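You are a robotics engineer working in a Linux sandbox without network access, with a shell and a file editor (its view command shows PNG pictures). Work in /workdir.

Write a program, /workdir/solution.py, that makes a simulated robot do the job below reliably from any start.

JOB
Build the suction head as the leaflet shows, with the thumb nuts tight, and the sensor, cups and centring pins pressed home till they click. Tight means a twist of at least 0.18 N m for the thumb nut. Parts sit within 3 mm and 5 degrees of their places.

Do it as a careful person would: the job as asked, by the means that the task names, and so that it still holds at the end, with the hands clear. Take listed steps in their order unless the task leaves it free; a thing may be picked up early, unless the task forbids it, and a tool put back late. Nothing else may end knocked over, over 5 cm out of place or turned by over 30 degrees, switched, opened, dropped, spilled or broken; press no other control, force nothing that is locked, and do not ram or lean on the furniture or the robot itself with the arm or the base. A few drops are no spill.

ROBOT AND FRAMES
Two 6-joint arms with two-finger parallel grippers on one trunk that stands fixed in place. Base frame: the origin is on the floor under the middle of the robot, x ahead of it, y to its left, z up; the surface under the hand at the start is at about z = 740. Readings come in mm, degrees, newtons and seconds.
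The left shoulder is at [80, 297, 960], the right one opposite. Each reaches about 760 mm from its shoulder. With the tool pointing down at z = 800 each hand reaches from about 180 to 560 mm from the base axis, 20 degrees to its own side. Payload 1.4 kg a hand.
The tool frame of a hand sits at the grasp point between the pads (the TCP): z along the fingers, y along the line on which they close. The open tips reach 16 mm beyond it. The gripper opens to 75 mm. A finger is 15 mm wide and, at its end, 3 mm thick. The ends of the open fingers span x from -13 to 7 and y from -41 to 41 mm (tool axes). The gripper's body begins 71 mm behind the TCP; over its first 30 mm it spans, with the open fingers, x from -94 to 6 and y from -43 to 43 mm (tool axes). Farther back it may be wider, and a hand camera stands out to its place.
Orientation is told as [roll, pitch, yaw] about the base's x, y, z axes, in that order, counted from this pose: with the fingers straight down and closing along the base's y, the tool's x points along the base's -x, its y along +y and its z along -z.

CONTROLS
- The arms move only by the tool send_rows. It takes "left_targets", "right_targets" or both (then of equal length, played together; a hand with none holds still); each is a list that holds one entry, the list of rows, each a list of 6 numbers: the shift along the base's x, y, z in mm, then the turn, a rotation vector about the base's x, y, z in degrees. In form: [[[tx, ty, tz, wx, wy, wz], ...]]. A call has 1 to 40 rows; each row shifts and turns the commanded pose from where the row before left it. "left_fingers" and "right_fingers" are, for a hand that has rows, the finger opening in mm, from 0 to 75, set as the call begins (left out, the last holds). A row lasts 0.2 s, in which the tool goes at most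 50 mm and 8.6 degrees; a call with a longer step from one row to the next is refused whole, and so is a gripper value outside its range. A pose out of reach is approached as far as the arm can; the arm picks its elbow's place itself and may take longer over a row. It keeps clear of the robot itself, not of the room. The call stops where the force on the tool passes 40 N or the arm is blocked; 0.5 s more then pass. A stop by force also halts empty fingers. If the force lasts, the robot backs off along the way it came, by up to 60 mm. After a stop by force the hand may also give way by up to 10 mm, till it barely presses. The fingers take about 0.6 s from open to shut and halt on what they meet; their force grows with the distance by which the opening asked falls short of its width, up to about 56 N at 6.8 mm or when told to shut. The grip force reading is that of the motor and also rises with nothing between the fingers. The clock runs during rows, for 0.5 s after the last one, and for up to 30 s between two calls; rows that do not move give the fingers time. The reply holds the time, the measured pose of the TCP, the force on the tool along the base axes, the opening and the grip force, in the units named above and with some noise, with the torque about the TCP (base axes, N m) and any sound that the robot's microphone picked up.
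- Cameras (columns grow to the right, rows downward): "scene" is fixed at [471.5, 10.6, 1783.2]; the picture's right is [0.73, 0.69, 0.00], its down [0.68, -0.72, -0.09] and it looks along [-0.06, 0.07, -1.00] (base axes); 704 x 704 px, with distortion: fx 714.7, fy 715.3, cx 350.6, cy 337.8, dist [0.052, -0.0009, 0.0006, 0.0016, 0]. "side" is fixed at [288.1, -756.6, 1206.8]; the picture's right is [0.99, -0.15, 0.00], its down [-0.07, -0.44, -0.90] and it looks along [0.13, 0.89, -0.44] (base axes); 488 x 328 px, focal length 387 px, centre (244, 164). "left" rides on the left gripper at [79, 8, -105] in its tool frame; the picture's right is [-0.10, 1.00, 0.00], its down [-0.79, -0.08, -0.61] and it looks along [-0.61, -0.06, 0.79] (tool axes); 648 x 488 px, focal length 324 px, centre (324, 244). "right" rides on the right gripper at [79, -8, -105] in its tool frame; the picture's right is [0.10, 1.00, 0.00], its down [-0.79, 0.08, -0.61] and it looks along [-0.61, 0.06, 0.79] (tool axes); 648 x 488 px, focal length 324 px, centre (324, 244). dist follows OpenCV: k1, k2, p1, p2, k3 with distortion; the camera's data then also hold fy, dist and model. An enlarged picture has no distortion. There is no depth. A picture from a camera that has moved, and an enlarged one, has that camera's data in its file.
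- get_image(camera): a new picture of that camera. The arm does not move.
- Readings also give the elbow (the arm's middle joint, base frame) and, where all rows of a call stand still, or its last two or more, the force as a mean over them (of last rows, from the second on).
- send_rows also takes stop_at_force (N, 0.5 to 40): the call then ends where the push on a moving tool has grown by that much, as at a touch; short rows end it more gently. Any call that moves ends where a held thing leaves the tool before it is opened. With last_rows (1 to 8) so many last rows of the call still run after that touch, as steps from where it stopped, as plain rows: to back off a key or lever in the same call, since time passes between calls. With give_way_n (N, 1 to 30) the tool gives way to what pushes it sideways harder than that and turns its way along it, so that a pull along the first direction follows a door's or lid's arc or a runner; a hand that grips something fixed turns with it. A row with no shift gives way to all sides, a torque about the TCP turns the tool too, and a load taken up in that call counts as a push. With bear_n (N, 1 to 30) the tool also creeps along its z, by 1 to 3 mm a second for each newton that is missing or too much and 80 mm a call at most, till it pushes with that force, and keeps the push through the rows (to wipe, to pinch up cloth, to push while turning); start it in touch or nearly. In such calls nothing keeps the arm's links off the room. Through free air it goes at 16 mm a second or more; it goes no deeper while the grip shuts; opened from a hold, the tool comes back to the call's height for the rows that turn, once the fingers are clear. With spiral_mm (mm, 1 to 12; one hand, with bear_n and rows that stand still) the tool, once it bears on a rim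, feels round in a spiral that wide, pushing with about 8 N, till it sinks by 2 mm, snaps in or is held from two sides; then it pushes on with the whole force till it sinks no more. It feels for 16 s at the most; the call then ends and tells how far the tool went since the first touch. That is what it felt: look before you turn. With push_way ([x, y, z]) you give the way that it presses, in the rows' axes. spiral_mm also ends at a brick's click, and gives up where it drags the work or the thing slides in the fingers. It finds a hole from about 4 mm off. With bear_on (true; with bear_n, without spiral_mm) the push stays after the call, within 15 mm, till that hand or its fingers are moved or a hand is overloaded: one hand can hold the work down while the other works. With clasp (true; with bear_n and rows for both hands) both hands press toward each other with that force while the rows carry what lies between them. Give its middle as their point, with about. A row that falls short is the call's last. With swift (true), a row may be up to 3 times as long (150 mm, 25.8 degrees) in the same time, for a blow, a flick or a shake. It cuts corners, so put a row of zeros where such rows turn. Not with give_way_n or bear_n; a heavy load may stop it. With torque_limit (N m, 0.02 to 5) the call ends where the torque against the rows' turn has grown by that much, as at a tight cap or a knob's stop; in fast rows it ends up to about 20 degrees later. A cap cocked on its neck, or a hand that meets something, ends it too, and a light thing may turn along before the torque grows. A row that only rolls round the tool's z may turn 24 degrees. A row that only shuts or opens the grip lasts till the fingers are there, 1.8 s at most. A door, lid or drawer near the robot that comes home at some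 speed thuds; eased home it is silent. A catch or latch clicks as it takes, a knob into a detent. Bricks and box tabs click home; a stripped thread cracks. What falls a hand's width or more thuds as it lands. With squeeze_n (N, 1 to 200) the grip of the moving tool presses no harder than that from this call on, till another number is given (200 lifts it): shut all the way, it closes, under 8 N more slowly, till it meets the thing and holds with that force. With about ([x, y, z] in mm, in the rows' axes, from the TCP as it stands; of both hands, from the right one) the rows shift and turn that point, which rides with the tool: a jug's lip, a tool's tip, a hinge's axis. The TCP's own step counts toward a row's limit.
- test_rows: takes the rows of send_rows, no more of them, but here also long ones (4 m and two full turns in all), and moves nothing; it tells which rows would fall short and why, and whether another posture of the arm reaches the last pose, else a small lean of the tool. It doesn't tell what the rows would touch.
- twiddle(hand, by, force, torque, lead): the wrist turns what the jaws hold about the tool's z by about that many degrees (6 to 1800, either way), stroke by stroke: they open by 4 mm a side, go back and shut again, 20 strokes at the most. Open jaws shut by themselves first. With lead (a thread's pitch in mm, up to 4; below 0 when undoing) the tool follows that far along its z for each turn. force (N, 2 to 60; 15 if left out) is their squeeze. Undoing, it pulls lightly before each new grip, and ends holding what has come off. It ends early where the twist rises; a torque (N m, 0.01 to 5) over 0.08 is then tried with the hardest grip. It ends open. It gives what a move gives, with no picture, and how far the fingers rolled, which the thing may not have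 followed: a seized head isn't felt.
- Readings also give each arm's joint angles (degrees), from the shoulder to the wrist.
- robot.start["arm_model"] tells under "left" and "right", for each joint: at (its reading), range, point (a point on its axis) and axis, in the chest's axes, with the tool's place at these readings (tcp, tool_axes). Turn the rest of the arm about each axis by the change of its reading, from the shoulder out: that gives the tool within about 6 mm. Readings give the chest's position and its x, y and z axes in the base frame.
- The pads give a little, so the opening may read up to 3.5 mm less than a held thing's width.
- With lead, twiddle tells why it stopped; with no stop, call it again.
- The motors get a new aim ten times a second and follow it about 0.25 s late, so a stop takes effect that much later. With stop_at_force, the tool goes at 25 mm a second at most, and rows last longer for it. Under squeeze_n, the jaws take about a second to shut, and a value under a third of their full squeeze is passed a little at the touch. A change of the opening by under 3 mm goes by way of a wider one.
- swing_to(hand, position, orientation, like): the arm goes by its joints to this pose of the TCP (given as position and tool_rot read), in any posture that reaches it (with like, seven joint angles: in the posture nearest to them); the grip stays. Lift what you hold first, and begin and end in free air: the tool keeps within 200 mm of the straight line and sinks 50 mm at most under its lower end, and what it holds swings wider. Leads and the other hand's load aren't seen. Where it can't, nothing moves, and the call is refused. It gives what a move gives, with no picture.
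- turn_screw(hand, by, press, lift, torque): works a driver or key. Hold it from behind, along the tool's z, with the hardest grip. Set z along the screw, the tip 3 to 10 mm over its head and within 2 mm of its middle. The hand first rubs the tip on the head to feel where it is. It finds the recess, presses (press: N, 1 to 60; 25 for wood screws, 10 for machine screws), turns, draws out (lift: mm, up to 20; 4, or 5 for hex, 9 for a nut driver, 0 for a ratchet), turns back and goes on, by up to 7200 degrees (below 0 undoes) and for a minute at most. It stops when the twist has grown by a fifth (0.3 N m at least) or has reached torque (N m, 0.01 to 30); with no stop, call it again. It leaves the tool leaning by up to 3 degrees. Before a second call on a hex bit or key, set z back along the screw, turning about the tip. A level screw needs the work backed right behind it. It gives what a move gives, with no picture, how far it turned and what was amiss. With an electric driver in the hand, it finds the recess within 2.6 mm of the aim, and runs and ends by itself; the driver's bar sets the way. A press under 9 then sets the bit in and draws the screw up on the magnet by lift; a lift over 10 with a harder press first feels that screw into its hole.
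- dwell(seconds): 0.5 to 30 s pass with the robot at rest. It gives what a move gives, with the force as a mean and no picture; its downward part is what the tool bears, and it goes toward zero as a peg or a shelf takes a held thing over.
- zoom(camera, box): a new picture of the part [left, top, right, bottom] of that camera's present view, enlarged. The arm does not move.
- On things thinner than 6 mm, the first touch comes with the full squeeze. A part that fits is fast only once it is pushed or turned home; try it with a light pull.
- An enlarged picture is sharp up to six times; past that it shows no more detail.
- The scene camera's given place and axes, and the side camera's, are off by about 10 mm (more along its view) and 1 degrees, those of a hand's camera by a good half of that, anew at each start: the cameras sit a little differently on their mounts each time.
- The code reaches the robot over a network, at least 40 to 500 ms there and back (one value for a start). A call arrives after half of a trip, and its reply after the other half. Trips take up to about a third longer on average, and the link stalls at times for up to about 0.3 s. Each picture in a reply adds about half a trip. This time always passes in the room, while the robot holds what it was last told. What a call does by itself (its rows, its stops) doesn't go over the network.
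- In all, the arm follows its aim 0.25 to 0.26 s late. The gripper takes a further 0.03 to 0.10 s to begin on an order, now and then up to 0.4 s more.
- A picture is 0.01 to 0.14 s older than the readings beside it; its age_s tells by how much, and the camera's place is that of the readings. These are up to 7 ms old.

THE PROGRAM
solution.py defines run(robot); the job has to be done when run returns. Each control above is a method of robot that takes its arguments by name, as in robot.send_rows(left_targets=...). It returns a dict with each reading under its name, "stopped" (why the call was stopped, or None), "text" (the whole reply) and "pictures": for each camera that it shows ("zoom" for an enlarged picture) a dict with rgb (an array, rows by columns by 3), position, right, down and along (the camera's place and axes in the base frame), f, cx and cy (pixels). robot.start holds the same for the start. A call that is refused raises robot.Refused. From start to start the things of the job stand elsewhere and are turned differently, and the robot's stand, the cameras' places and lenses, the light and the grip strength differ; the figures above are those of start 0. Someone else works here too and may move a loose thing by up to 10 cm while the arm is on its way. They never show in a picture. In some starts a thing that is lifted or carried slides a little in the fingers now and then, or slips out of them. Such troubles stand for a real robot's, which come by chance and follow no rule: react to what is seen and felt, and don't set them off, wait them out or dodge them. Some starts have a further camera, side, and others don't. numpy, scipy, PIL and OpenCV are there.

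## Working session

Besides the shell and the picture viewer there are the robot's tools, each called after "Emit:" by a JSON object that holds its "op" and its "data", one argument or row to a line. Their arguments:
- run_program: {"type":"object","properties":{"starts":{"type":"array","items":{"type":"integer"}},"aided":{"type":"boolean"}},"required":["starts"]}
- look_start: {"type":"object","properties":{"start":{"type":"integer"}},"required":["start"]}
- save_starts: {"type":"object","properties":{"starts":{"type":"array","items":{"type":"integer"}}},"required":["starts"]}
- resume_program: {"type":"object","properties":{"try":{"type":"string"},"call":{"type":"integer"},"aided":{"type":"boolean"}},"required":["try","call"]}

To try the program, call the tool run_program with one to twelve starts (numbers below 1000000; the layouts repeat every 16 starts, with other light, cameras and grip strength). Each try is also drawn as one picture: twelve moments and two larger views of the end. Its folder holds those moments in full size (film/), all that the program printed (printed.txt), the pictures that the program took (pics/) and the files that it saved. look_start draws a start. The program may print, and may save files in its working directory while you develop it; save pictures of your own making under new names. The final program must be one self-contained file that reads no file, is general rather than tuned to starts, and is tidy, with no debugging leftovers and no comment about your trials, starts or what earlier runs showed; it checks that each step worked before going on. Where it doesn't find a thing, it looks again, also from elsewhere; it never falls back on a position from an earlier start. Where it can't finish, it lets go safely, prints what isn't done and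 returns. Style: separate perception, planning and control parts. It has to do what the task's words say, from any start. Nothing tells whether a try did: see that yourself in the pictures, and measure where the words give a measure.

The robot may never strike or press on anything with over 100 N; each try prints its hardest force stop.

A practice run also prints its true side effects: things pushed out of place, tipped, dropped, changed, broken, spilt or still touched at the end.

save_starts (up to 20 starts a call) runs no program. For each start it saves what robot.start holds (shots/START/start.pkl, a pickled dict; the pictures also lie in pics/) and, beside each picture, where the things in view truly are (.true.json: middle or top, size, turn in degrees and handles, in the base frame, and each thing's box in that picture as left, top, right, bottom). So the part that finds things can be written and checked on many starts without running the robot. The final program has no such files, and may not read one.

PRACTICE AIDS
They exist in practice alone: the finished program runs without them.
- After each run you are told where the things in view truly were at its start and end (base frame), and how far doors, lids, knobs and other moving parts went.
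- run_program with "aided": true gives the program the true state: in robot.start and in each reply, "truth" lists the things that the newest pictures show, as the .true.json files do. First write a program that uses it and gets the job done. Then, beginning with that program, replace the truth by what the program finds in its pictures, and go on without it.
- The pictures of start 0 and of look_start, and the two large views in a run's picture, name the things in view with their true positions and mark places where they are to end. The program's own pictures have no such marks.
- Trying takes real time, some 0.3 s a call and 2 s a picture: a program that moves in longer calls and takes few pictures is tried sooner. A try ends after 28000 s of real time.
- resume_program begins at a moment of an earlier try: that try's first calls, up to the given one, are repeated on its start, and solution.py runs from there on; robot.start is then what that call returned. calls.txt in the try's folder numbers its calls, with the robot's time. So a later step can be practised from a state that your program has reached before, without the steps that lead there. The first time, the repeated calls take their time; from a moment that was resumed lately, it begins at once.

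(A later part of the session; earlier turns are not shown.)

```bash
cd /workdir && cat src/i_survey.py src/k_plan.py
```

```text
# ======================================================================================
# Perception: the survey of the table by the fixed camera
# ======================================================================================

class Overview(View):
    """Enlarged pictures of the scene camera, joined into one that looks straight down.

    Its maps of colours and areas have a cell for every second pixel.
    """

    AREA, GRAIN = np.array([[790.0, 580], [150, -540]]), 0.6

    def __init__(self, pictures):
        place = np.array(pictures[0]["position"], float)
        cy, cx = (self.AREA[0] - place[:2]) / self.GRAIN
        lens = dict(f=(place[2] - TABLE) / self.GRAIN, cx=cx, cy=cy,
                    position=place, right=-Y, down=-X, along=-Z)
        super().__init__(dict(lens, rgb=self._join(pictures, View(dict(lens, rgb=np.zeros((1, 1, 3)))))))
        small = self.tone[::2, ::2]
        middle = small[len(small) // 6:-len(small) // 6:4, 100:-100:4].reshape(-1, 3)
        greenness = 2 * middle[:, 1] - middle[:, 0] - middle[:, 2]
        balance = (115, 136, 118) / np.median(middle[greenness > np.median(greenness)], axis=0)
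        r, g, b = cv2.split(small * np.float32(balance))
        self.traits = np.dstack([np.log((r + 8) / (g + 8)), np.log((b + 8) / (g + 8)), (r + g + b) / 3])
        self.green = self.tint([GREEN])
        self.table, self.foreign = self._table_and_foreign()

    def _join(self, pictures, whole):
        rows, columns = ((self.AREA[0] - self.AREA[1]) / self.GRAIN).astype(int)
        joined, filled = np.zeros((rows, columns, 3), np.uint8), np.zeros((rows, columns), np.float32)
        for tile in map(View, pictures):
            H = whole.lens() @ whole.told[:3, :3].T @ tile.told[:3, :3] @ np.linalg.inv(tile.lens())
            ramps = [np.minimum(np.arange(n), np.arange(n)[::-1]).clip(0, 40) for n in tile.size[::-1]]
            weight = cv2.warpPerspective(np.outer(*ramps).astype(np.float32), H, (columns, rows))
            part = cv2.warpPerspective(tile.rgb, H, (columns, rows), flags=cv2.INTER_CUBIC)
            joined = cv2.blendLinear(joined, part, filled, weight)
            filled += weight
        return joined

    def _table_and_foreign(self):
        """The table top, and the large pale things that stand at its rim, such as the leaflet."""
        _, labels, stats, _ = cv2.connectedComponentsWithStats(cv2.erode(self.green, disc(4)))
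        sizes = stats[1:, cv2.CC_STAT_AREA]
        green = np.uint8(np.isin(labels, 1 + np.flatnonzero(sizes > 0.2 * sizes.max())))
        table = cv2.fillConvexPoly(0 * green, cv2.convexHull(cv2.findNonZero(green)), 1)
        table &= self.traits[..., 2] > 0.5
        table = cv2.morphologyEx(table, cv2.MORPH_CLOSE, disc(12))
        rim = table > cv2.erode(table, disc(4), borderValue=0)
        pale, foreign = cv2.morphologyEx(self.tint([PALE]) * table, cv2.MORPH_CLOSE, disc(3)), 0 * table
        for outline in cv2.findContours(pale, cv2.RETR_EXTERNAL, cv2.CHAIN_APPROX_NONE)[0]:
            if rim[outline[:, 0, 1], outline[:, 0, 0]].sum() > 60:
                cv2.fillConvexPoly(foreign, cv2.convexHull(outline), 1)
        return table > cv2.dilate(foreign, disc(2)), foreign

    def tint(self, tints):
        """A map of where one of these colours shows."""
        return np.max([cv2.inRange(self.traits, *np.array(tint, float).T) for tint in tints], axis=0)

    def plain(self, corners):
        """The part within some corners that has the same colour as its surroundings there."""
        hull = cv2.convexHull((self.project(corners) / 2).round().astype(np.int32))
        area = cv2.fillConvexPoly(0 * self.green, hull, 1) > 0
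        levels = np.dstack([128 + 100 * self.traits[..., :2], 40 * np.log(self.traits[..., 2] + 8)])
        levels = levels.clip(0, 255).astype(np.uint8)
        usual = np.where(area[..., None], levels, np.median(levels[area], 0).astype(np.uint8))
        return area & (cv2.absdiff(levels, cv2.medianBlur(usual, 45)) < (8, 8, 5)).all(2)

    def places(self, kind, tint, count):
        """Where the footprint of a kind covers a colour best: (ray, yaw), the best first."""
        shrink = int(kind.shape.radius ** 0.5 / 2.2) if kind.period else 1
        small = cv2.resize(tint, None, fx=1 / shrink, fy=1 / shrink, interpolation=cv2.INTER_AREA)
        half = np.ptp(kind.shape.corners, axis=0)[:2] / 2 / (2 * shrink * self.GRAIN)
        span = int(np.linalg.norm(half)) + 4
        cells = np.mgrid[-span:span + 1, -span:span + 1].transpose(1, 2, 0)
        best, yaws = np.zeros((2,) + small.shape, np.float32)
        for yaw in np.arange(0, 180, max(4.0, 120 / half[0])) if kind.period else (0,):
            beyond = (np.abs(cells @ turn(yaw * Z)[:2, :2]) - half).max(2)
            inside, rim = beyond < 0, (beyond > 1) & (beyond < 3)
            match = cv2.filter2D(small, cv2.CV_32F, np.float32(inside / inside.sum() - 0.3 * rim / rim.sum()))
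            yaws[match > best], best = yaw, np.maximum(match, best)
        for _ in range(count):
            _, most, _, (u, v) = cv2.minMaxLoc(best)
            if most > 30:
                yield self.ray(2 * shrink * np.array([u, v]) + shrink - 1), float(yaws[v, u])
            cv2.circle(best, (u, v), int(1.6 * half.min()), 0, -1)


class Survey:
    """Finds the frame, all things that lie about, and the free part of the table."""

    LEAST, SURE, PLAIN = 0.75, 1.05, 1.35

    def __init__(self, world):
        self.world, self.camera, self.view = world, None, None

    def take_pictures(self):
        scene = View(self.world.body.robot.start["pictures"]["scene"])
        area = np.mgrid[170:740:15, -500:550:15].reshape(2, -1).T
        pixels = scene.project(apply(inverse(scene.told), np.c_[area, np.full(len(area), TABLE)]))
        size, pictures = (scene.size * 0.36).astype(int), []
        for corner in itertools.product(*np.linspace(0, scene.size - size, 3).astype(int).T):
            if ((pixels > corner) & (pixels < corner + size)).all(1).any():
                part = [int(v) for v in (*corner, *(corner + size))]
                pictures.append(self.world.body.call("zoom", camera="scene", box=part)["pictures"]["zoom"])
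        return pictures

    def update(self, pictures):
        """Finds the frame and all loose things anew. Tells whether the frame was found."""
        world, view = self.world, Overview(pictures)
        self.view, area = view, view.table & (view.green == 0)
        if not self._find_frame(area):
            return False
        world.things = [thing for thing in world.things if thing.carrier != "table"]
        cells = view.project(apply(inverse(self.camera), Terrain.places()))
        world.table_top = (view.sample(np.uint8(view.table), cells / 2) > 0) & view.holds(cells)
        foreign = view.sample(view.foreign, cells / 2)
        world.ground = TABLE + np.minimum(4 * cv2.distanceTransform(foreign, cv2.DIST_L2, 3), 270)
        for (x, y), top in PLATFORM:
            world.ground[(np.abs(Terrain.places()[..., :2] - (x[0], y[0])) < (x[1], y[1])).all(2)] = top
        for kind in (SENSOR_TRAY, PIN_TRAY):
            self._find(kind, area)
        for thing in world.things:
            if thing.kind.deck:
                slab = np.array(thing.kind.deck) * list(itertools.product(SIDES, SIDES, (0, 1)))
                area &= ~view.plain(apply(inverse(self.camera) @ world.pose(thing), slab))
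        for kind in (RAIL, BLOCK, SENSOR, PIN, CUP, NUT, SLEEVE):
            self._find(kind, area)
        return True

    def _find_frame(self, area):
        """The first sight of the frame also tells where the camera is."""
        world, view, first = self.world, self.view, self.camera is None
        camera = view.told if first else self.camera
        back = inverse(camera)
        doubt = spread_of([8, 8, 25], [1.5, 1.5, 2]) if first else spread_of([5, 5, 0.3], [0.1, 0.1, 2])
        mounted = [(t.kind.shape, t.local) for t in world.things if t.carrier == "frame"]
        starts = [] if first else [back @ world.calibration.frame()]
        tint = view.tint([PALE] + [RED, BLUE, NAVY] * (len(mounted) > 1)) * area
        for (ray, yaw), flip in itertools.product(view.places(FRAME, tint, 2), (0, 180)):
            guess = back @ resting(FRAME, turn((yaw + flip) * Z), camera, ray, None)
            starts += itertools.islice(search(view, FRAME.shape, [guess], (), 50, 4, (-3, 0, 3)), 1)
        rough = sorted((fit([view], mounted[:1], T, turned(doubt, back), reach=14) for T in starts),
                       key=lambda sighting: -sighting.support)
        best = max((fit([view], mounted, each.T, turned(doubt, back), reach=5) for each in rough[:3]),
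                   key=lambda sighting: sighting.support, default=None)
        if best is None or best.support < 0.5:
            return False
        T = camera @ best.T
        flat = pose([*T[:2, 3], TABLE], turn(heading(T[:3, 0]) * Z))
        if first:
            self.camera = flat @ inverse(best.T)
        world.calibration.frame_seen_at(flat, first)
        return True

    def _find(self, kind, area):
        """Adds as many things of a kind as are missing, if they show in that part of the picture."""
        world, view = self.world, self.view
        wanted = kind.count - sum(thing.kind is kind for thing in world.things)
        tint = view.tint(kind.tints) * area
        tray, holders = HOLDERS.get(kind, (None, ()))
        found = [self._judge(kind, world.pose(thing) @ pose([*place, TRAY_TOP]), tint, 0.2)
                 for thing in world.things for place in holders if thing.kind is tray and wanted]
        for ray, yaw in view.places(kind, tint, 2 * wanted + (0 if kind.period else 8)):
            sure = np.array([apply(T, kind.shape.middle) for score, _, T in found if score > self.SURE]).reshape(-1, 3)
            apart = np.linalg.norm(sure[:, None] - sure, axis=2) + np.tri(len(sure)) * 99 > 20
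            if apart.all(0).sum() >= wanted + bool(kind.deck):
                break
            found.append(self._recognise(kind, ray, yaw, tint))
        for score, _, T in sorted(found, key=lambda each: -each[0]):
            if score > self.LEAST and wanted and not world.clashes(kind, T):
                world.things.append(Thing(kind, T, spread_of([1.5, 1.5, 2.5], 5)))
                world.things[-1].score = score # DEV
                wanted -= 1
            elif score > 0.5 and not world.clashes(kind, T): # DEV
                self.next[kind.name]=round(score,2); break # DEV

    def _recognise(self, kind, ray, yaw, tint):
        """The best score and pose of a kind near a ray. It is first tried upright."""
        view, camera, back, floor = self.view, self.camera, inverse(self.camera), self.world.floor
        flips = range(0, kind.period or 1, 180)
        guesses = [back @ resting(kind, turn((yaw + flip) * Z) @ tilt, camera, ray, floor)
                   for tilt in kind.tilts for flip in flips]
        rolls = np.arange(-2, 3) * math.degrees(5 / kind.shape.radius) if kind.period else (0,)
        trials = [([guess], rolls, 1) for guess in guesses[:len(flips)]]
        trials.append((guesses[len(flips):], rolls, 3) if kind.period
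                      else (*any_attitude(kind, apply(guesses[0], kind.shape.middle)), 4))
        best, reach = (0.0, 0.0, np.eye(4)), np.clip(0.6 * kind.shape.radius, 10, 24) / view.GRAIN
        for k, (guesses, rolls, count) in enumerate(trials):
            if k == len(flips) and best[0] > self.PLAIN:
                break
            for T in itertools.islice(search(view, kind.shape, guesses, (), reach, 2, rolls, tint), count):
                T = resting(kind, settled(camera @ T), camera, apply(T, kind.shape.middle), floor)
                if not self.world.clashes(kind, T):
                    best = max(best, self._judge(kind, T, tint), key=lambda each: each[1])
        return best

    def _judge(self, kind, T, tint, bonus=0.0):
        """Fits a kind from a pose. Gives how surely one is there, the merit of this pose, and it."""
        world, view, back = self.world, self.view, inverse(self.camera)
        screens = [(thing.kind.shape, back @ world.pose(thing)) for thing in world.things
                   if np.linalg.norm(world.pose(thing)[:2, 3] - T[:2, 3])
                   < thing.kind.shape.radius + kind.shape.radius + 50]
        doubt = spread_of([4, 4, 1], [0.2, 0.2, 3]) if kind.deck else \
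            spread_of([3, 3, 2], [2, 2, 8] if T[2, 2] > 0.999 and not kind.period else 8)
        sighting = fit([view], [(kind.shape, np.eye(4))], back @ T, turned(doubt, back), screens, 7)
        if sighting.count < 20:
            return 0.0, 0.0, T
        T, support = self.camera @ sighting.T, sighting.support
        if kind.deck:
            posts = [(Shape(*kind.shape.pieces[1:]), np.eye(4))]
            support = fit([view], posts, sighting.T, spread_of(0.5, 0.1), screens, 3, rounds=1).support
        match = Pattern(view, kind.shape, sighting.T, screens, 5).tint_match(tint, 0, 2, 0)
        rest = match.item() + world.likelihood(kind, T) + bonus
        return support + rest, (support if kind.deck else 0.4 * support + sighting.evidence) + rest, T
# ======================================================================================
# Planning: the seats, the grips, and the route of each part from where it lies to its seat
# ======================================================================================

class Seat:
    """The place of one part on the frame or on a rail.

    mouth is the height at which the part's underside meets its mate, and points are where on that
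    underside it does so. A part with a snap is pressed till it clicks.
    """

    def __init__(self, kind, base, place, mouth, points=((0, 0, 0),), snap=False):
        self.kind, self.base, self.snap, self.part = kind, base, snap, None
        self.local, self.depth, self.points = pose(place), mouth - place[2], np.array(points, float)


def leaflet_steps(frame):
    """The seats in the leaflet's order; those of one step may be filled in any order."""
    rail_foot = PLATE_TOP + 45
    rails = [Seat(RAIL, frame, (0, 55 * s, rail_foot), STUD_TOP, [(-100, 0, 0), (100, 0, 0)]) for s in SIDES]
    yield [Seat(BLOCK, frame, (*BLOCK_PLACE, PLATE_TOP), DOWEL_TOP, [(-19, 0, 0), (19, 0, 0)]),
           Seat(SENSOR, frame, (*COLLAR, PLATE_TOP), SOCKET_TOP, snap=True)]
    yield [Seat(SLEEVE, frame, (*place, PLATE_TOP), STUD_TOP) for place in STUDS]
    yield rails
    yield [Seat(NUT, frame, (*place, rail_foot + BAR_TOP), STUD_TOP) for place in STUDS]
    yield [Seat(CUP, rail.part, (x, 0, BARB_FOOT), BARB_TOP, snap=True) for rail in rails for x in BARBS]
    yield [Seat(PIN, frame, (*place, PLATE_TOP), SOCKET_TOP, snap=True) for place in BUSHINGS]


class Grips:
    """Ways to hold a kind: the tool's poses in its frame, the widths, and what speaks against each."""

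    def __init__(self, *lists):
        self.tools, self.widths, self.costs = (np.array(each) for each in zip(*itertools.chain(*lists)))


def pinches(width, section, heights, leans=range(-180, 180, 15), yaw=0, depths=(6, 12), cost=0.0):
    """Grips across an upright section (low, high) of a part, the tool leaning about its y."""
    line = np.outer(np.arange(*section, 0.5), Z)
    for height, lean, depth in itertools.product(heights, leans, depths):
        tool = pose(height * Z, turn(yaw * Z) @ turn(-lean * Y) @ TOOL_DOWN) @ pose((1, 0, -depth))
        x, _, z = apply(inverse(tool), line).T
        touch = 0.5 * ((z > -10) & (z < FINGERTIP) & (x < 6.3) & (x > -6.1 - 0.85 * (FINGERTIP - z))).sum()
        if touch > 6:
            yield tool, width, cost + 0.05 * max(0, 14 - touch) + 0.02 * (depth - 6) + (wrap(lean, 180) / 120) ** 2


def hexagon_pinches(leans):
    """Grips along a rail, on its middle hexagon, with the lowest corner of the pads at its foot."""
    for lean in leans:
        R = turn(90 * Z) @ turn(-lean * Y) @ TOOL_DOWN
        corner = np.array([6.3 * np.sign(lean), 0, FINGERTIP])
        aside = 2 * np.sign(lean) * unit(R[:, 0] * (1, 1, 0))
        yield pose((BAR_TOP + 1) * Z + aside - R @ corner, R), 13.0, (lean / 120) ** 2


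GRIPS = {
    SENSOR: Grips(pinches(12, (2, 80), (15, 42, 66))),
    PIN: Grips(pinches(15, (21, 95), (32, 58, 84))),
    SLEEVE: Grips(pinches(18, (1, 44), (22, 35), range(-90, 91, 15))),
    NUT: Grips(pinches(25, (4.7, 16.7), (11, 14), depths=(9, 13))),
    CUP: Grips(pinches(24, (12, 28), (17, 22), depths=(8, 13))),
    BLOCK: Grips(pinches(36, (0, 30), (15, 22), depths=(6,)), pinches(56, (0, 30), (15, 22), yaw=90, depths=(6,), cost=0.3)),
    RAIL: Grips(hexagon_pinches((-15, 0, 15, 30, 40, 50)),
                pinches(28, (0, 16), (10,), range(-30, 46, 15), depths=(10,), cost=0.3)),
}
PARKED = np.array([-75.0, 0, 105, 70, 90, 0])
STANDOFF, FINGER_GAP = 40.0, 7.0


def _skins(*shapes, spacing):
    return np.vstack([shape.skin(spacing) for shape in shapes])


FINGER_POINTS = [_skins(Shape(*finger.pieces[:2]), spacing=6.0) for finger in FINGERS]
BODY_POINTS = np.vstack([_skins(PALM, CAMERA, *[Shape(f.pieces[2]) for f in FINGERS], spacing=16.0),
                         _skins(WRIST, spacing=30.0)])


def hand_points(opening):
    """Points on the fingers and on the rest of a hand, in its tool frame."""
    fingers = np.vstack([points + side * opening / 2 * Y for points, side in zip(FINGER_POINTS, SIDES)])
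    knuckles = [(x, side * (opening / 2 + 24), z) for side in SIDES
                for x, z in ((7, -46), (-15, -46), (-40, -46), (-64, -46), (-80, -50), (-95, -54))]
    return fingers, np.vstack([BODY_POINTS, knuckles])


class Option:
    """For each grip, the best pose of one tool at some place, and its cost."""

    def __init__(self, tools, costs):
        best = costs.argmin(1)
        self.tools, self.costs = (each[np.arange(len(best)), best] for each in (tools, costs))


class Planner:
    """Weighs poses of the tools and the ways between them."""

    RELAY, HANDOVER = 2.0, 3.0

    def __init__(self, world):
        self.world, self.calibration = world, world.calibration
        self.failures = []

    def avoid(self, hand, tool):
        """Notes that something went wrong with the tool at this pose."""
        self.failures.append((hand, tool))

    def strain(self, hand, tools):
        """How awkward these poses are for the arm; infinite where it can't take them."""
        q = self.calibration.joints(hand, tools)
        slack = self.calibration.links[hand].slack(q)
        strain = (0.6 * ((15 - slack).clip(0) / 12) ** 2 + ((62 - q[..., 2]).clip(0) / 20) ** 2
                  + ((np.abs(q[..., 4] - 90) - 30).clip(0) / 50) ** 2 + 0.2 * (q[..., 5] / 118) ** 2)
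        return np.where(slack > 3, strain, np.inf)

    @staticmethod
    def crowding(terrain, tools, opening):
        """How near a hand at these poses comes to other things; infinite where it would hit them."""
        fingers, body = (terrain.gaps(tools, points) for points in hand_points(opening))
        cost = (0.5 * (2 - fingers[0]).clip(0) + 0.06 * (2 - fingers[1]).clip(0, 10)
                + 0.015 * (2 - fingers[2]).clip(0, 10) + 0.3 * (6 - body[1]).clip(0)
                + 0.04 * (12 - body[2]).clip(0, 15) + 0.01 * (16 - body[3]).clip(0, 20))
        return np.where((fingers[0] > -2) & (body[1] > 1), cost, np.inf)

    def weigh(self, hand, tools, openings, terrain, rise):
        """The costs of tool poses, given by grip, from which the tool must be able to rise so far."""
        costs = np.full(tools.shape[:2], np.inf)
        fair = (tools[..., 2, 2] < -0.2) & (np.abs(tools[..., 2, 1]) < 0.5)
        raised = tools[fair] + rise * pose(Z, np.zeros((3, 3))) * (np.arange(4) < 3)[:, None]
        costs[fair] = (self.strain(hand, tools[fair]) + 0.5 * self.strain(hand, raised)
                       + 2 * tools[fair][:, 2, 1] ** 2)
        for opening in np.unique(openings):
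            these = np.isfinite(costs) & (openings == opening)[:, None]
            if these.any():
                costs[these] += self.crowding(terrain, tools[these], opening)
        for other, tool in self.failures:
            apart = np.linalg.norm(tools[..., :3, 3] - tool[:3, 3], axis=-1) / 25
            askew = np.linalg.norm(tools[..., :3, :3] - tool[:3, :3], axis=(-1, -2)) / 0.6
            costs += (other == hand) * 1.2 * np.exp(-apart ** 2 - askew ** 2)
        return costs

    def option(self, hand, kind, places, grips, terrain, rise=STANDOFF, gap=FINGER_GAP, step=15):
        """How a hand can hold a part that has one of these poses."""
        turns = (np.array(places)[:, None] @ kind.turns(step)).reshape(-1, 4, 4)
        tools = turns @ grips.tools[:, None]
        openings = np.minimum(grips.widths + 2 * gap, WIDE_OPEN)
        return Option(tools, self.weigh(hand, tools, openings, terrain, rise))

    def at_seat(self, hand, seat, grips, terrain, step=15):
        T = self.world.pose(seat.base) @ seat.local
        return self.option(hand, seat.kind, [T], grips, terrain, seat.depth + 15, 5, step)

    def at_part(self, hand, part, terrain):
        T = self.world.pose(part)
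        if not part.kind.period:
            T = T @ pose(R=turn(heading((T[2, 0], T[2, 1])) * Z))
        return self.option(hand, part.kind, [T], GRIPS[part.kind], terrain)
```

```bash
cd /workdir && cat src/m_control.py dev/harness.py dev/off.py dev/sv.py dev/t_pl.py
```

```text
# ======================================================================================
# Control: moving one arm
# ======================================================================================

STILL = [0.0] * 6


class Arm:
    """Drives one arm by its joints.

    Friction keeps each joint short of its aim, so the aim is led ahead by that much.
    """

    LAG = np.array([0.25, 0.78, 0.62, 0.38, 0.35, 0.4])

    def __init__(self, world, hand):
        self.world, self.body, self.hand = world, world.body, hand
        self.calibration, self.links = world.calibration, world.calibration.links[hand]
        self.eye = Eye(world, hand)
        self.aim, self.stop_lag = self.q, self.LAG.copy()

    @property
    def q(self):
        return self.body.joints(self.hand)

    @property
    def tool(self):
        return self.world.carrier_pose(self.hand)

    @property
    def opening(self):
        return self.body.opening(self.hand)

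    def act(self, control, **arguments):
        """Makes a call that may move this arm."""
        before = self.q
        reply = self.body.call(control, **arguments)
        self.calibration.arm_moved(self.hand, np.abs(self.q - before).max())
        return reply

    def send(self, rows, opening=None, **options):
        options[self.hand + "_targets"] = [[[float(v) for v in row] for row in rows]]
        if opening is not None:
            options[self.hand + "_fingers"] = float(np.clip(opening, 0, WIDE_OPEN))
        return self.act("send_rows", **options)

    def rows_to(self, aims, pace):
        """Rows that lead the aim through these joint sets, at most `pace` mm a row."""
        marks = np.vstack([self.aim, aims])
        T = self.links.pose(marks)
        steps = np.array([step_between(a, b) for a, b in zip(T, T[1:])])
        lengths = np.maximum(np.linalg.norm(steps[:, :3], axis=1) / pace,
                             np.linalg.norm(steps[:, 3:], axis=1) / min(7.0, pace / 4))
        along = np.r_[0, np.cumsum(lengths + 1e-9)]
        count = int(along[-1]) + 1
        weights = np.ones(count + 2 * (count > 2))
        weights[[0, -1]] = 0.5
        at = np.r_[0, np.cumsum(weights)] / weights.sum() * along[-1]
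        T = self.links.pose(np.array([np.interp(at, along, column) for column in marks.T]).T)
        return [step_between(a, b) for a, b in zip(T, T[1:])]

    def follow(self, path, pace=40.0, opening=None, rest=0, **options):
        """Moves through joint sets that lie close together. Gives the last reply."""
        lead, last, aims = self.aim - self.q, self.q, []
        for q in path:
            lead = np.clip(lead + 8 * (q - last), -self.LAG, self.LAG)
            aims.append(q + lead)
            last = q
        rows = self.rows_to(np.array(aims), pace) + [STILL] * rest
        for first in range(0, len(rows), 40):
            reply = self.send(rows[first:first + 40], opening, **options)
            if reply["stopped"]:
                self.aim = self.q
                return reply
        self.aim = aims[-1]
        return reply

    def set_aim(self, *aims):
        """Gives the joints these aims, one row each."""
        T = self.links.pose(np.array([self.aim, *aims]))
        reply = self.send([step_between(a, b) for a, b in zip(T, T[1:])] + [STILL])
        self.aim = self.q if reply["stopped"] else aims[-1]
        return reply

    def relax(self):
        """Sets the aim to where the arm is, so that it no longer pushes."""
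        self.aim = self.q
        self.act("swing_to", hand=self.hand, position=self.body.readings[self.hand + "_position"],
                 orientation=self.body.readings[self.hand + "_tool_rot"])

    def levers(self, point):
        """How far a point of the tool moves for a degree of each joint."""
        places = self.calibration.tool(self.hand, self.q + np.vstack([0 * self.q, np.eye(6) / 10]))
        places = places[:, :3, :3] @ point + places[:, :3, 3]
        return 10 * (places[1:] - places[0]).T

    def trim(self, points, goals, way, tolerance=0.4, tries=6):
        """Puts points of the tool on parallel lines, by the wrist joints, which move most finely.

        A joint only stops well after a run-up. Gives how far off the points stay.
        """
        across = np.linalg.svd(way[None])[2][1:]
        used = slice(3, 5 if len(points) == 1 else 6)
        for attempt in range(tries + 1):
            q, miss = self.q, (goals - apply(self.tool, points)) @ across.T
            worst = np.linalg.norm(miss, axis=1).max()
            if worst < tolerance or attempt == tries:
                return worst
            levers = np.vstack([across @ self.levers(point)[:, used] for point in points])
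            need = np.zeros(6)
            need[used] = np.clip(np.linalg.lstsq(levers, miss.ravel(), rcond=None)[0], -2.5, 2.5)
            need[used] *= np.abs(need[used] * levers).max(0) > 0.5 * tolerance
            side = np.sign(need)
            back = q + side * np.minimum(np.abs(need) - 0.5 - self.LAG, 0)
            aim = q + need + side * self.stop_lag
            self.set_aim(back, back, (back + aim) / 2, (back + 7 * aim) / 8, aim)
            lag = np.clip(side * (aim - self.q), 0, 1)
            self.stop_lag += 0.6 * np.abs(side) * (lag - self.stop_lag)
            print('   trim',miss.ravel().round(2),(need[3:]*100).round(),(lag[3:]*100).round(),((self.q-q)*100).round()) # DEV

    def line(self, goal):
        """The joint sets of a straight move of the tool."""
        return self.calibration.joints(self.hand, straight(self.tool, goal))


def straight(A, B, spacing=6.0):
    """Poses on the straight way from A to B, without A."""
    step = step_between(A, B)
    count = int(max(np.linalg.norm(step[:3]) / spacing, np.linalg.norm(step[3:]) / (spacing / 3))) + 1
    return np.array([nudged(A, step * (k + 1) / count) for k in range(count)])


# ---------------- development harness ----------------
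import pickle, time, os, sys, traceback
np.set_printoptions(suppress=True,linewidth=200,precision=1)
class Logged:
    def __init__(s,robot,n=0,verbose=1):
        s.robot=robot; s.start=robot.start; s.Refused=robot.Refused; s.log=[]; s.n=n; s.verbose=verbose
    def __getattr__(s,name):
        if name.startswith('__') or name=='robot': raise AttributeError(name)
        def call(**kw):
            try: r=getattr(s.robot,name)(**kw)
            except s.Refused as e: print('REFUSED',name,e); raise
            s.n+=1
            s.log.append(dict(name=name,kw=kw,n=s.n,r={k:v for k,v in r.items() if k!='pictures'},pics={c:{k:v for k,v in p.items() if k!='rgb'} for c,p in r['pictures'].items()}))
            extra=[l for l in r['text'].split('\n') if not l.startswith(('left_','right_','time_s','chest','truth')) and 'joints allow' not in l] if not r['pictures'] else []
            if extra and s.verbose: print('  #%d %s t=%s'%(s.n,name,r.get('time_s')),' | '.join(extra)[:400])
            return r
        return call
    def save(s): pickle.dump(s.log,open('log.pkl','wb'))
def truth_things(r):
    T={}
    for t in r.get('truth',[]): T.setdefault(t['name'],[]).append(t)
    return T
def truth_pose(t): return pose(t['centre'][:2]+[t['foot_top_z'][0]],turn(t['yaw']*Z))
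def aimed(p,yaw,lean=0,side=0): return pose(p,turn(yaw*Z)@turn(-lean*Y)@turn(side*X)@TOOL_DOWN)
def jline(arm,q): return np.linspace(arm.q,q,30)[1:]
def overlay(eye,things,name,k=-1):
    v=eye.views[k]; im=v.rgb[:,:,::-1].copy(); B=inverse(eye.camera())
    for t in things:
        for u in visible_edges(v,t.kind.shape,B@eye.world.pose(t),eye.world.screens(eye.camera(),[t]),4)[1].round().astype(int): im[u[1],u[0]]=(0,255,255)
    cv2.imwrite(name+'.png',im)

import builtins
_log=open('log.txt','w') if 'runs' in os.getcwd() else sys.stdout
def print(*a,**k): builtins.print(*a,**k,file=_log,flush=True)
def say(*a): builtins.print(*a); print(*a)
def guarded(f,R):
    try: f()
    except Exception as e: print(traceback.format_exc()); say('EXC',repr(e)[:150])
    finally: R.save()
def note(eye,things,tag=''):
    B=inverse(eye.camera()); e=eye.world.body.robot.log[-1]
    e['note']=dict(tag=tag,hand=eye.hand,frame=B@eye.calibration.frame(),things=[(t.kind.name,B@eye.world.pose(t)) for t in things],
        hands=[(B@eye.world.carrier_pose(h),eye.world.body.opening(h)) for h in HANDS])
"""offline helpers"""
import sys, glob, pickle, json, cv2, numpy as np
sys.path.insert(0,'/workdir'); sys.path.insert(0,'/workdir/dev')
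from mont import montage
def load(run):
    """log entries with pictures; rgb attached lazily via e['file']"""
    L=pickle.load(open(f'/workdir/runs/{run}/log.pkl','rb'))
    files=sorted(f for f in glob.glob(f'/workdir/runs/{run}/pics/*.png') if not f.split('/')[-1].startswith('000_'))
    P=[e for e in L if e['pics']]
    assert len(P)==len(files),(len(P),len(files))
    for e,f in zip(P,files):
        e['file']=f; e['cam']=e['kw']['camera']; e['pic']=list(e['pics'].values())[0]
    return L,P
def rgb(e): return cv2.imread(e['file'])[:,:,::-1].copy()
def src(*names):
    ns={}
    for f in sorted(glob.glob('/workdir/src/*.py')):
        if not names or any(f.split('/')[-1].startswith(n) for n in names): exec(compile(open(f).read(),f,'exec'),ns)
    return ns
def draw(G,view,things,T,screens=(),img=None,col=(0,255,255),s=1):
    if img is None: img=cv2.resize(view.rgb[:,:,::-1],None,fx=s,fy=s,interpolation=cv2.INTER_CUBIC).copy()
    for k,(shape,at) in enumerate(things):
        others=[(sh,T@a) for j,(sh,a) in enumerate(things) if j!=k]
        _,px,_=G['visible_edges'](view,shape,T@at,others+list(screens),4)
        for u,v in px: img[int(round((v+.5)*s-.5)),int(round((u+.5)*s-.5))]=col
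    return img
from off import *
globals().update(src())
import json
def truth(s):
    th={}
    for f in glob.glob(f'/workdir/shots/{s%16}/pics/*.true.json'):
        for t in json.load(open(f))['things']: th[(t['name'],tuple(t['centre']))]=t
    return list(th.values())
def V(e): return View(dict(e['pic'],rgb=rgb(e)))
def rect(vs,C,z,k=1.5,x0=760,x1=160):
    xs=np.arange(x0,x1,-1/k); ys=np.arange(560,-500,-1/k); g=np.stack([*np.meshgrid(xs,ys,indexing='ij'),np.full((len(xs),len(ys)),z)],-1)
    p=apply(inverse(C),g); out=np.zeros(g.shape,np.uint8)
    for v in vs:
        u=v.project(p).astype(np.float32); m=v.holds(u); out[m]=cv2.remap(v.rgb,u,None,1)[m][:,::-1]
    return out
from sv import *
import t_sv,time
np.set_printoptions(precision=1,suppress=True,linewidth=200)
def world(s):
    f=f'/tmp/w{s}.pkl'
    if not os.path.exists(f):
        W,S=t_sv.test(s,t_sv.pictures(f'007_start{s}')); pickle.dump((W.calibration.frame(),W.table_top,W.ground,[(t.kind.name,t.local) for t in W.things[1:]]),open(f,'wb'))
    F,top,gr,th=pickle.load(open(f,'rb')); W=World(None); W.calibration.frame_seen_at(F,True); W.table_top=top; W.ground=gr
    K={k.name:k for k in globals().values() if isinstance(k,Kind)}
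    W.things+=[Thing(K[n],l,np.eye(6)) for n,l in th]; return W
import os
if __name__=='__main__':
  print([len(p) for p in hand_points(30)],{k.name:len(g.costs) for k,g in GRIPS.items()})
  for s in map(int,sys.argv[1:]):
    W=world(s); P=Planner(W); t=time.time(); out=[]
    for seats in leaflet_steps(W.frame):
        todo=list(seats)
        while todo:
            ter=Terrain(W); kinds={x.kind for x in todo}
            SE={(x,h):P.at_seat(h,x,GRIPS[x.kind],ter) for x in todo for h in HANDS}
            parts=[p for p in W.things if p.kind in kinds and p.carrier=='table']; PA={}
            for p in parts:
                te=Terrain(W,[p]); PA.update({(p,h):P.at_part(h,p,te) for h in HANDS})
            C={(x,p):min(((SE[x,h].costs+PA[p,h].costs+GRIPS[x.kind].costs).min(),h[0]) for h in HANDS) for x in todo for p in parts if p.kind is x.kind}
            x=max(todo,key=lambda x:min(99,*[c[0] for (y,p),c in C.items() if y is x])); p=min((p for p in parts if p.kind is x.kind),key=lambda p:C[x,p][0])
            c=C[x,p]; out.append('%s:%s%.1f'%(x.kind.name.split()[-1][:2],c[1],c[0]) if c[0]<99 else '%s:[%.1f|%.1f]'%(x.kind.name.split()[-1][:2],min(PA[p,h].costs.min() for h in HANDS),min(SE[x,h].costs.min() for h in HANDS)))
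            p.carrier='frame'; p.local=x.base.local@x.local; x.part=p; todo.remove(x)
    print(s%16,'%.0fs'%(time.time()-t),' '.join(out))
```

```bash
cd /workdir && cat dev/e5.py dev/e8.py dev/e9.py dev/e10.py; cat mont.py; ls runs
```

```text
def settle(arm,T,n=3,tag=''):
    out=[]
    for i in range(n):
        arm.follow(arm.line(T),pace=25,rest=1); e=step_between(T,arm.tool); out.append(e[:3].round(1))
        if np.linalg.norm(e[:2])<0.8 and abs(e[2])<1.5: break
    print('settle',tag,*out,'lead',(arm.aim-arm.q).round(2))
def calibrate(W,arm):
    F=W.calibration.frame()[:3,3]; s=arm.links.mirror
    for k,(off,yaw,lean) in enumerate((([-60,-40*s,200],30*s,5),([-50,-60*s,170],-20*s,20),([-60,-20*s,170],80*s,15))):
        q=W.calibration.joints(arm.hand,aimed(F+off,yaw,lean)); assert arm.links.slack(q)>0,q
        arm.follow(jline(arm,q),rest=1); arm.eye.look(); T=arm.tool
        if k==0: print('mount',arm.eye.learn_mount())
        print('frame',arm.eye.learn_from_frame(),step_between(T,arm.tool))
def park(arm): arm.follow(jline(arm,np.array([-75,0,105,70,90,0.])))
def azim(arm,p): return heading(p[:3]-arm.links.shoulder)
def pick(W,arm,th,zg,zc,yaw,lean,op,up=70,G0=None,**kw):
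    """grip point zg on the part's axis lies at tool z=zc"""
    grasp=lambda: aimed(apply(W.pose(th),[0,0,zg]),yaw,lean)@pose([0,0,-zc])
    T=grasp()@pose([0,0,-55]); q=W.calibration.joints(arm.hand,shifted(T,[0,0,40])); assert arm.links.slack(q)>0,q
    arm.follow(jline(arm,q),opening=op); settle(arm,T,1)
    arm.eye.look(apply(W.pose(th),th.kind.shape.middle),th.kind.shape.radius+10)
    f=arm.eye.sight(th); print('sight',th.kind.name,round(f.support,2),f.count,step_between(th.local,f.local)); th.local=f.local; overlay(arm.eye,[th],'pick%d'%W.body.robot.n)
    settle(arm,grasp(),3,'grasp')
    r=arm.send([STILL],0,**kw); print('grip',arm.opening,r[arm.hand+'_grip_force'])
    W.hand_over(th,arm.hand); th.doubt=spread_of([2,1,2],[2,4,2])
    arm.follow(arm.line(shifted(arm.tool,[0,0,up])),pace=20); print('lifted',arm.opening)
def inhand(W,arm,th):
    f=arm.eye.sight(th); print('inhand',round(f.support,2),f.count,step_between(th.local,f.local),np.sqrt(np.diag(f.doubt)).round(2)); th.local=f.local
def hover(W,arm,th,seat,gap,yaw):
    """seat: function giving the world pose of the part at the mouth"""
    def goal():
        S=seat(); L=th.local
        c=[shifted(S,[0,0,gap])@pose(R=turn(a*Z))@inverse(L) for a in (np.arange(0,360,1) if th.kind.is_round else (0,180))]
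        return min(c,key=lambda T:abs(wrap(heading(-T[:3,0])-yaw)))
    q=W.calibration.joints(arm.hand,shifted(goal(),[0,0,50])); assert arm.links.slack(q)>0,q
    arm.follow(jline(arm,q)); settle(arm,goal(),1)
    for k in range(2):
        arm.eye.look(apply(W.pose(th),[0,0,10]),45); T=arm.tool; print('frame',arm.eye.learn_from_frame(),step_between(T,arm.tool)); inhand(W,arm,th)
        print('err',step_between(goal(),arm.tool)); overlay(arm.eye,[th,W.frame],'hover%d'%W.body.robot.n)
        if k==0: settle(arm,goal(),3,'hover')
def press(W,arm,th,seat,n=3,**kw):
    way=(arm.links.pose(arm.q)@inverse(arm.tool))[:3,:3]@-Z
    r=arm.send([STILL]*n,push_way=[float(v) for v in way],**kw); arm.aim=arm.q
    print('pressed',step_between(seat(),W.pose(th))[:3],r[arm.hand+'_wrist_force'],arm.opening); return r
def release(W,arm,th,op,up=60):
    arm.send([STILL],op); W.hand_over(th,'frame'); th.doubt=spread_of([1,1,4],2)
    T=arm.tool@pose([0,0,-up]); settle(arm,T,1,'away'); W.calibration.frame_disturbed(1,.5)
    arm.eye.look(apply(W.pose(th),th.kind.shape.middle),50); print('frame',arm.eye.learn_from_frame(),W.calibration.x[6:9])
    f=arm.eye.sight(th); th.local=f.local; print('placed',round(f.support,2),f.local[:3,3],f.local[:2,2]*57); overlay(arm.eye,[th,W.frame],'done%d'%W.body.robot.n)
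def setup(robot):
    R=Logged(robot); TT=truth_things(robot.start); W=World(Body(R),truth_pose(TT['suction head frame'][0]))
    return R,TT,W,{h:Arm(W,h) for h in HANDS}
def add(W,kind,t):
    th=Thing(kind,truth_pose(t),spread_of([4,4,2],[1,1,2])); W.things.append(th); return th
def checkpoint(R,W,A,TT):
    rb=W.body.robot; W.body.robot=None
    for a in A.values(): a.eye.views=[]
    import copy
    st=dict(cal=W.calibration.__dict__.copy(),things=[(t.kind.name,t.local,t.doubt,t.carrier) for t in W.things[1:]],aim={h:a.aim for h,a in A.items()},TT=TT,n=R.n,readings=W.body.readings); st['cal'].pop('links')
    pickle.dump(st,open('state%d.pkl'%R.n,'wb')); W.body.robot=rb; print('CHECKPOINT',R.n)
def restore(robot,f):
    st=pickle.load(open(f,'rb')); R=Logged(robot,st['n']); B=Body(R); B.readings=st['readings']; W=World(B,st['cal']['frame_at_first']); W.calibration.__dict__.update(st['cal'])
    K={k.name:k for k in globals().values() if isinstance(k,Kind)}
    W.things+=[Thing(K[n],l,d,c) for n,l,d,c in st['things']]; A={h:Arm(W,h) for h in HANDS}
    for h in A: A[h].aim=st['aim'][h]
    return R,st['TT'],W,A
import json,glob
def truth(s):
    th={}
    for f in glob.glob(f'/workdir/shots/{s}/pics/*.true.json'):
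        for t in json.load(open(f))['things']: th[(t['name'],tuple(t['centre']))]=t
    return list(th.values())
def near(name,x,y,s=0): return min((t for t in truth(s) if t['name']==name),key=lambda t:math.hypot(t['centre'][0]-x,t['centre'][1]-y))
def off(W,th,seat): return step_between(seat(),W.pose(th))[:3]
def enter(W,arm,th,seat,pts=((0,0,0),),depth=4,gap=4):
    pts=np.array(pts,float); tips=apply(th.local,pts)
    arm.follow(arm.line(shifted(arm.tool,gap*Z-off(W,th,seat))),pace=6,rest=1); print('low',off(W,th,seat))
    arm.eye.look(apply(W.pose(th),[0,0,10]),45 if th.kind is not RAIL else 100); T=arm.tool; print('frame',arm.eye.learn_from_frame(),step_between(T,arm.tool)); inhand(W,arm,th); overlay(arm.eye,[th,W.frame],'low%d'%W.body.robot.n)
    tips=apply(th.local,pts); way=unit(arm.levers(tips.mean(0))[:,1]); goals=apply(seat(),pts)
    if np.linalg.norm(goals[0]-apply(arm.tool,tips[0]))>np.linalg.norm(goals[-1]-apply(arm.tool,tips[0])): goals=goals[::-1]
    print('trim',round(arm.trim(tips,goals-0.5*Z,way),2),off(W,th,seat))
    rate=-arm.levers(tips.mean(0))[2,1]; q=arm.q; a=(off(W,th,seat)[2]+depth)/rate+0.8
    for k in range(3):
        r=arm.set_aim(*[q+np.eye(6)[1]*v for v in ((0.8,(a+0.8)/2,a) if k==0 else (a,))]); print('dip',round(a,2),off(W,th,seat),((arm.q-q)*100).round(),r[arm.hand+'_wrist_force'])
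        if off(W,th,seat)[2]<-depth+1: break
        a+=0.4
    arm.eye.look(apply(W.pose(th),[0,0,10]),45); overlay(arm.eye,[th,W.frame],'dip%d'%W.body.robot.n)
    return off(W,th,seat)[2]<-depth+1.5
def slide(W,arm,th,seat,down):
    T=shifted(arm.tool,-down*Z-off(W,th,seat)); r=arm.follow(arm.line(T),pace=8,rest=1); print('slid',off(W,th,seat),r[arm.hand+'_wrist_force'],(arm.aim-arm.q).round(2))
def let_go(W,arm,th,op):
    p=arm.tool; arm.relax(); print('relax',step_between(p,arm.tool)); release(W,arm,th,op)
def run(robot):
    s=int(os.getcwd().split('start')[-1]); R,TT,W,A=setup(robot); r,l=A['right'],A['left']; rng=np.random.default_rng(s)
    on=lambda xy,z: (lambda: W.calibration.frame()@pose([*xy,z]))
    def watch(p):
        q=W.calibration.joints('right',aimed(p+[0,-135,45],90,30)); assert r.links.slack(q)>0,q
        r.follow(jline(r,W.calibration.joints('right',aimed(p+[0,-175,95],90,30)))); r.follow(jline(r,q)); r.eye.look(); print('watch',r.eye.learn_from_frame())
    def both(th,tag,obs=True,z=8):
        for a in (l,r)[:1+obs]: a.eye.look(apply(W.pose(th),[0,0,z]),100 if th.kind is RAIL else 40 if a is l else 30); note(a.eye,[th],tag)
    def trials(th,seat,n,yaw,deep,obs=True,sp=5,bear=10):
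        for k in range(n):
            hover(W,l,th,seat,12,yaw) if k==0 else None
            if k==0 and obs: watch(seat()[:3,3])
            T=shifted(l.tool,12*Z-off(W,th,seat)) if k==0 else T
            W.calibration.frame_disturbed(1,.5); both(th,'hover%d'%k,obs and k<2); print('frame',l.eye.learn_from_frame(),W.calibration.x[6:9]); inhand(W,l,th)
            d=np.r_[rng.normal(0,.8,2),1.5]; l.follow(l.line(shifted(l.tool,d-off(W,th,seat))),pace=6,rest=1); o=off(W,th,seat); t=W.body.readings['time_s']
            x=press(W,l,th,seat,bear_n=bear,spiral_mm=sp); o2=off(W,th,seat); dt=W.body.readings['time_s']-t
            print('TRIAL',k,o,o2,round(dt,1),x['stopped']); both(th,'pressed%d'%k,obs)
            if deep and o2[2]<-6 and o2[2]>-25:
                t=W.body.readings['time_s']; x=press(W,l,th,seat,bear_n=bear,spiral_mm=3); print('TRIAL+',off(W,th,seat),round(W.body.readings['time_s']-t,1),x['stopped'])
            l.relax(); l.follow(l.line(shifted(l.tool,(14-off(W,th,seat)[2])*Z)),pace=10,rest=1); print('up',off(W,th,seat),l.opening)
            G=[shifted(seat(),14*Z)@pose(R=turn(a*Z))@inverse(th.local) for a in (range(360) if th.kind.is_round else (0,180))]
            settle(l,min(G,key=lambda G:np.linalg.norm(turn_vector(G@inverse(T)))),2)
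    def job():
        park(l); calibrate(W,r); park(r); calibrate(W,l)
        if s==16:
            th=add(W,SLEEVE,near('spacer sleeve',475,250)); pick(W,l,th,33,4,azim(l,th.local[:3,3]),0,40,110); seat=on((100,55),STUD_TOP); trials(th,seat,8,azim(l,seat()[:3,3]),1)
        if s==32:
            th=add(W,RAIL,near('cup rail',252,70)); pick(W,l,th,9,8,-82,0,50,120); trials(th,on((0,55),STUD_TOP),8,-100,1,False)
        if s==48:
            th=add(W,NUT,near('thumb nut',416,445)); pick(W,l,th,11,11,azim(l,th.local[:3,3]),0,45,150); seat=on((100,55),STUD_TOP); trials(th,seat,8,azim(l,seat()[:3,3]),0)
        if s==64:
            th=Thing(PIN,pose([400,296,752]),spread_of([4,4,2],[1,1,2])); W.things.append(th); pick(W,l,th,80,0,azim(l,th.local[:3,3]),20,35,120); seat=on((102.5,0),SOCKET_TOP); trials(th,seat,8,azim(l,seat()[:3,3]),0,bear=8)
    guarded(job,R)
def run(robot):
    s=int(os.getcwd().split('start')[-1]); R,TT,W,A=setup(robot); F=W.calibration.frame()[:3,3]
    def job():
        h='left' if s in(1,13) else 'right'; a=A[h]; park(A['right' if h=='left' else 'left']); calibrate(W,a)
        for name,kind in {1:[('spacer sleeve',SLEEVE),('cup rail',RAIL)],13:[('thumb nut',NUT)],6:[('suction cup',CUP),('tray sensor',SENSOR)],3:[('vacuum block',BLOCK),('suction cup',CUP)]}[s]:
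            t=near(name,F[0]-(60 if kind is RAIL else 0),F[1],s); th=add(W,kind,t); p=np.array(t['centre']); print(t)
            for dy,lean in((-70,0),(-60,25),(0,35),(0,-10),(60,25),(70,0),(100,15),(-100,15)):
                T=aimed(p,azim(a,p)+dy,lean); C=T@W.calibration.mount(h); d=C[:3,2]; T=shifted(T,p-C[:3,3]); T=shifted(T,-d*(885-T[2,3])/-d[2])
                q=W.calibration.joints(h,T)
                if a.links.slack(q)<2 or T[0,3]<260: continue
                a.follow(jline(a,q),rest=2); a.eye.look(); a.eye.learn_from_frame(); v=a.eye.views[0]; u=v.project(apply(inverse(a.eye.camera()),p)); k=6 if kind not in(RAIL,SENSOR,BLOCK) else 4
                hb=v.size/k/2; u=np.clip(u,hb,v.size-hb); R.zoom(camera=h,box=[int(x) for x in np.r_[u-hb,u+hb]]); note(a.eye,[th],'%s %d %d'%(name,dy,lean))
    guarded(job,R)
import sys, cv2, numpy as np
def montage(files, out, cols=2, size=None, label=True):
    ims=[cv2.imread(f) if isinstance(f,str) else f for f in files]
    if size: ims=[cv2.resize(im,(size,int(size*im.shape[0]/im.shape[1])),interpolation=cv2.INTER_AREA) for im in ims]
    H=max(i.shape[0] for i in ims); W=max(i.shape[1] for i in ims)
    rows=(len(ims)+cols-1)//cols
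    M=np.zeros((rows*H,cols*W,3),np.uint8)
    for k,im in enumerate(ims):
        im=im.copy()
        if label and isinstance(files[k],str): cv2.putText(im,files[k].split('/')[-1][:-4],(3,14),0,0.5,(0,255,255),1)
        M[k//cols*H:k//cols*H+im.shape[0],k%cols*W:k%cols*W+im.shape[1]]=im
    cv2.imwrite(out,M)
if __name__=='__main__':
    montage(sys.argv[4:],sys.argv[1],int(sys.argv[2]),int(sys.argv[3]) or None)
002_start0
003_start0
004_start0
004_start14
004_start15
005_start0
006_start0
006_start3
007_start17
007_start19
007_start20
007_start21
007_start22
007_start23
007_start24
007_start27
007_start28
007_start29
007_start30
007_start31
008_start0
009_start0
010_start0
011_start16
011_start32
011_start48
011_start64
012_start16
012_start32
012_start48
012_start64
013_start1
013_start13
013_start3
013_start6
```

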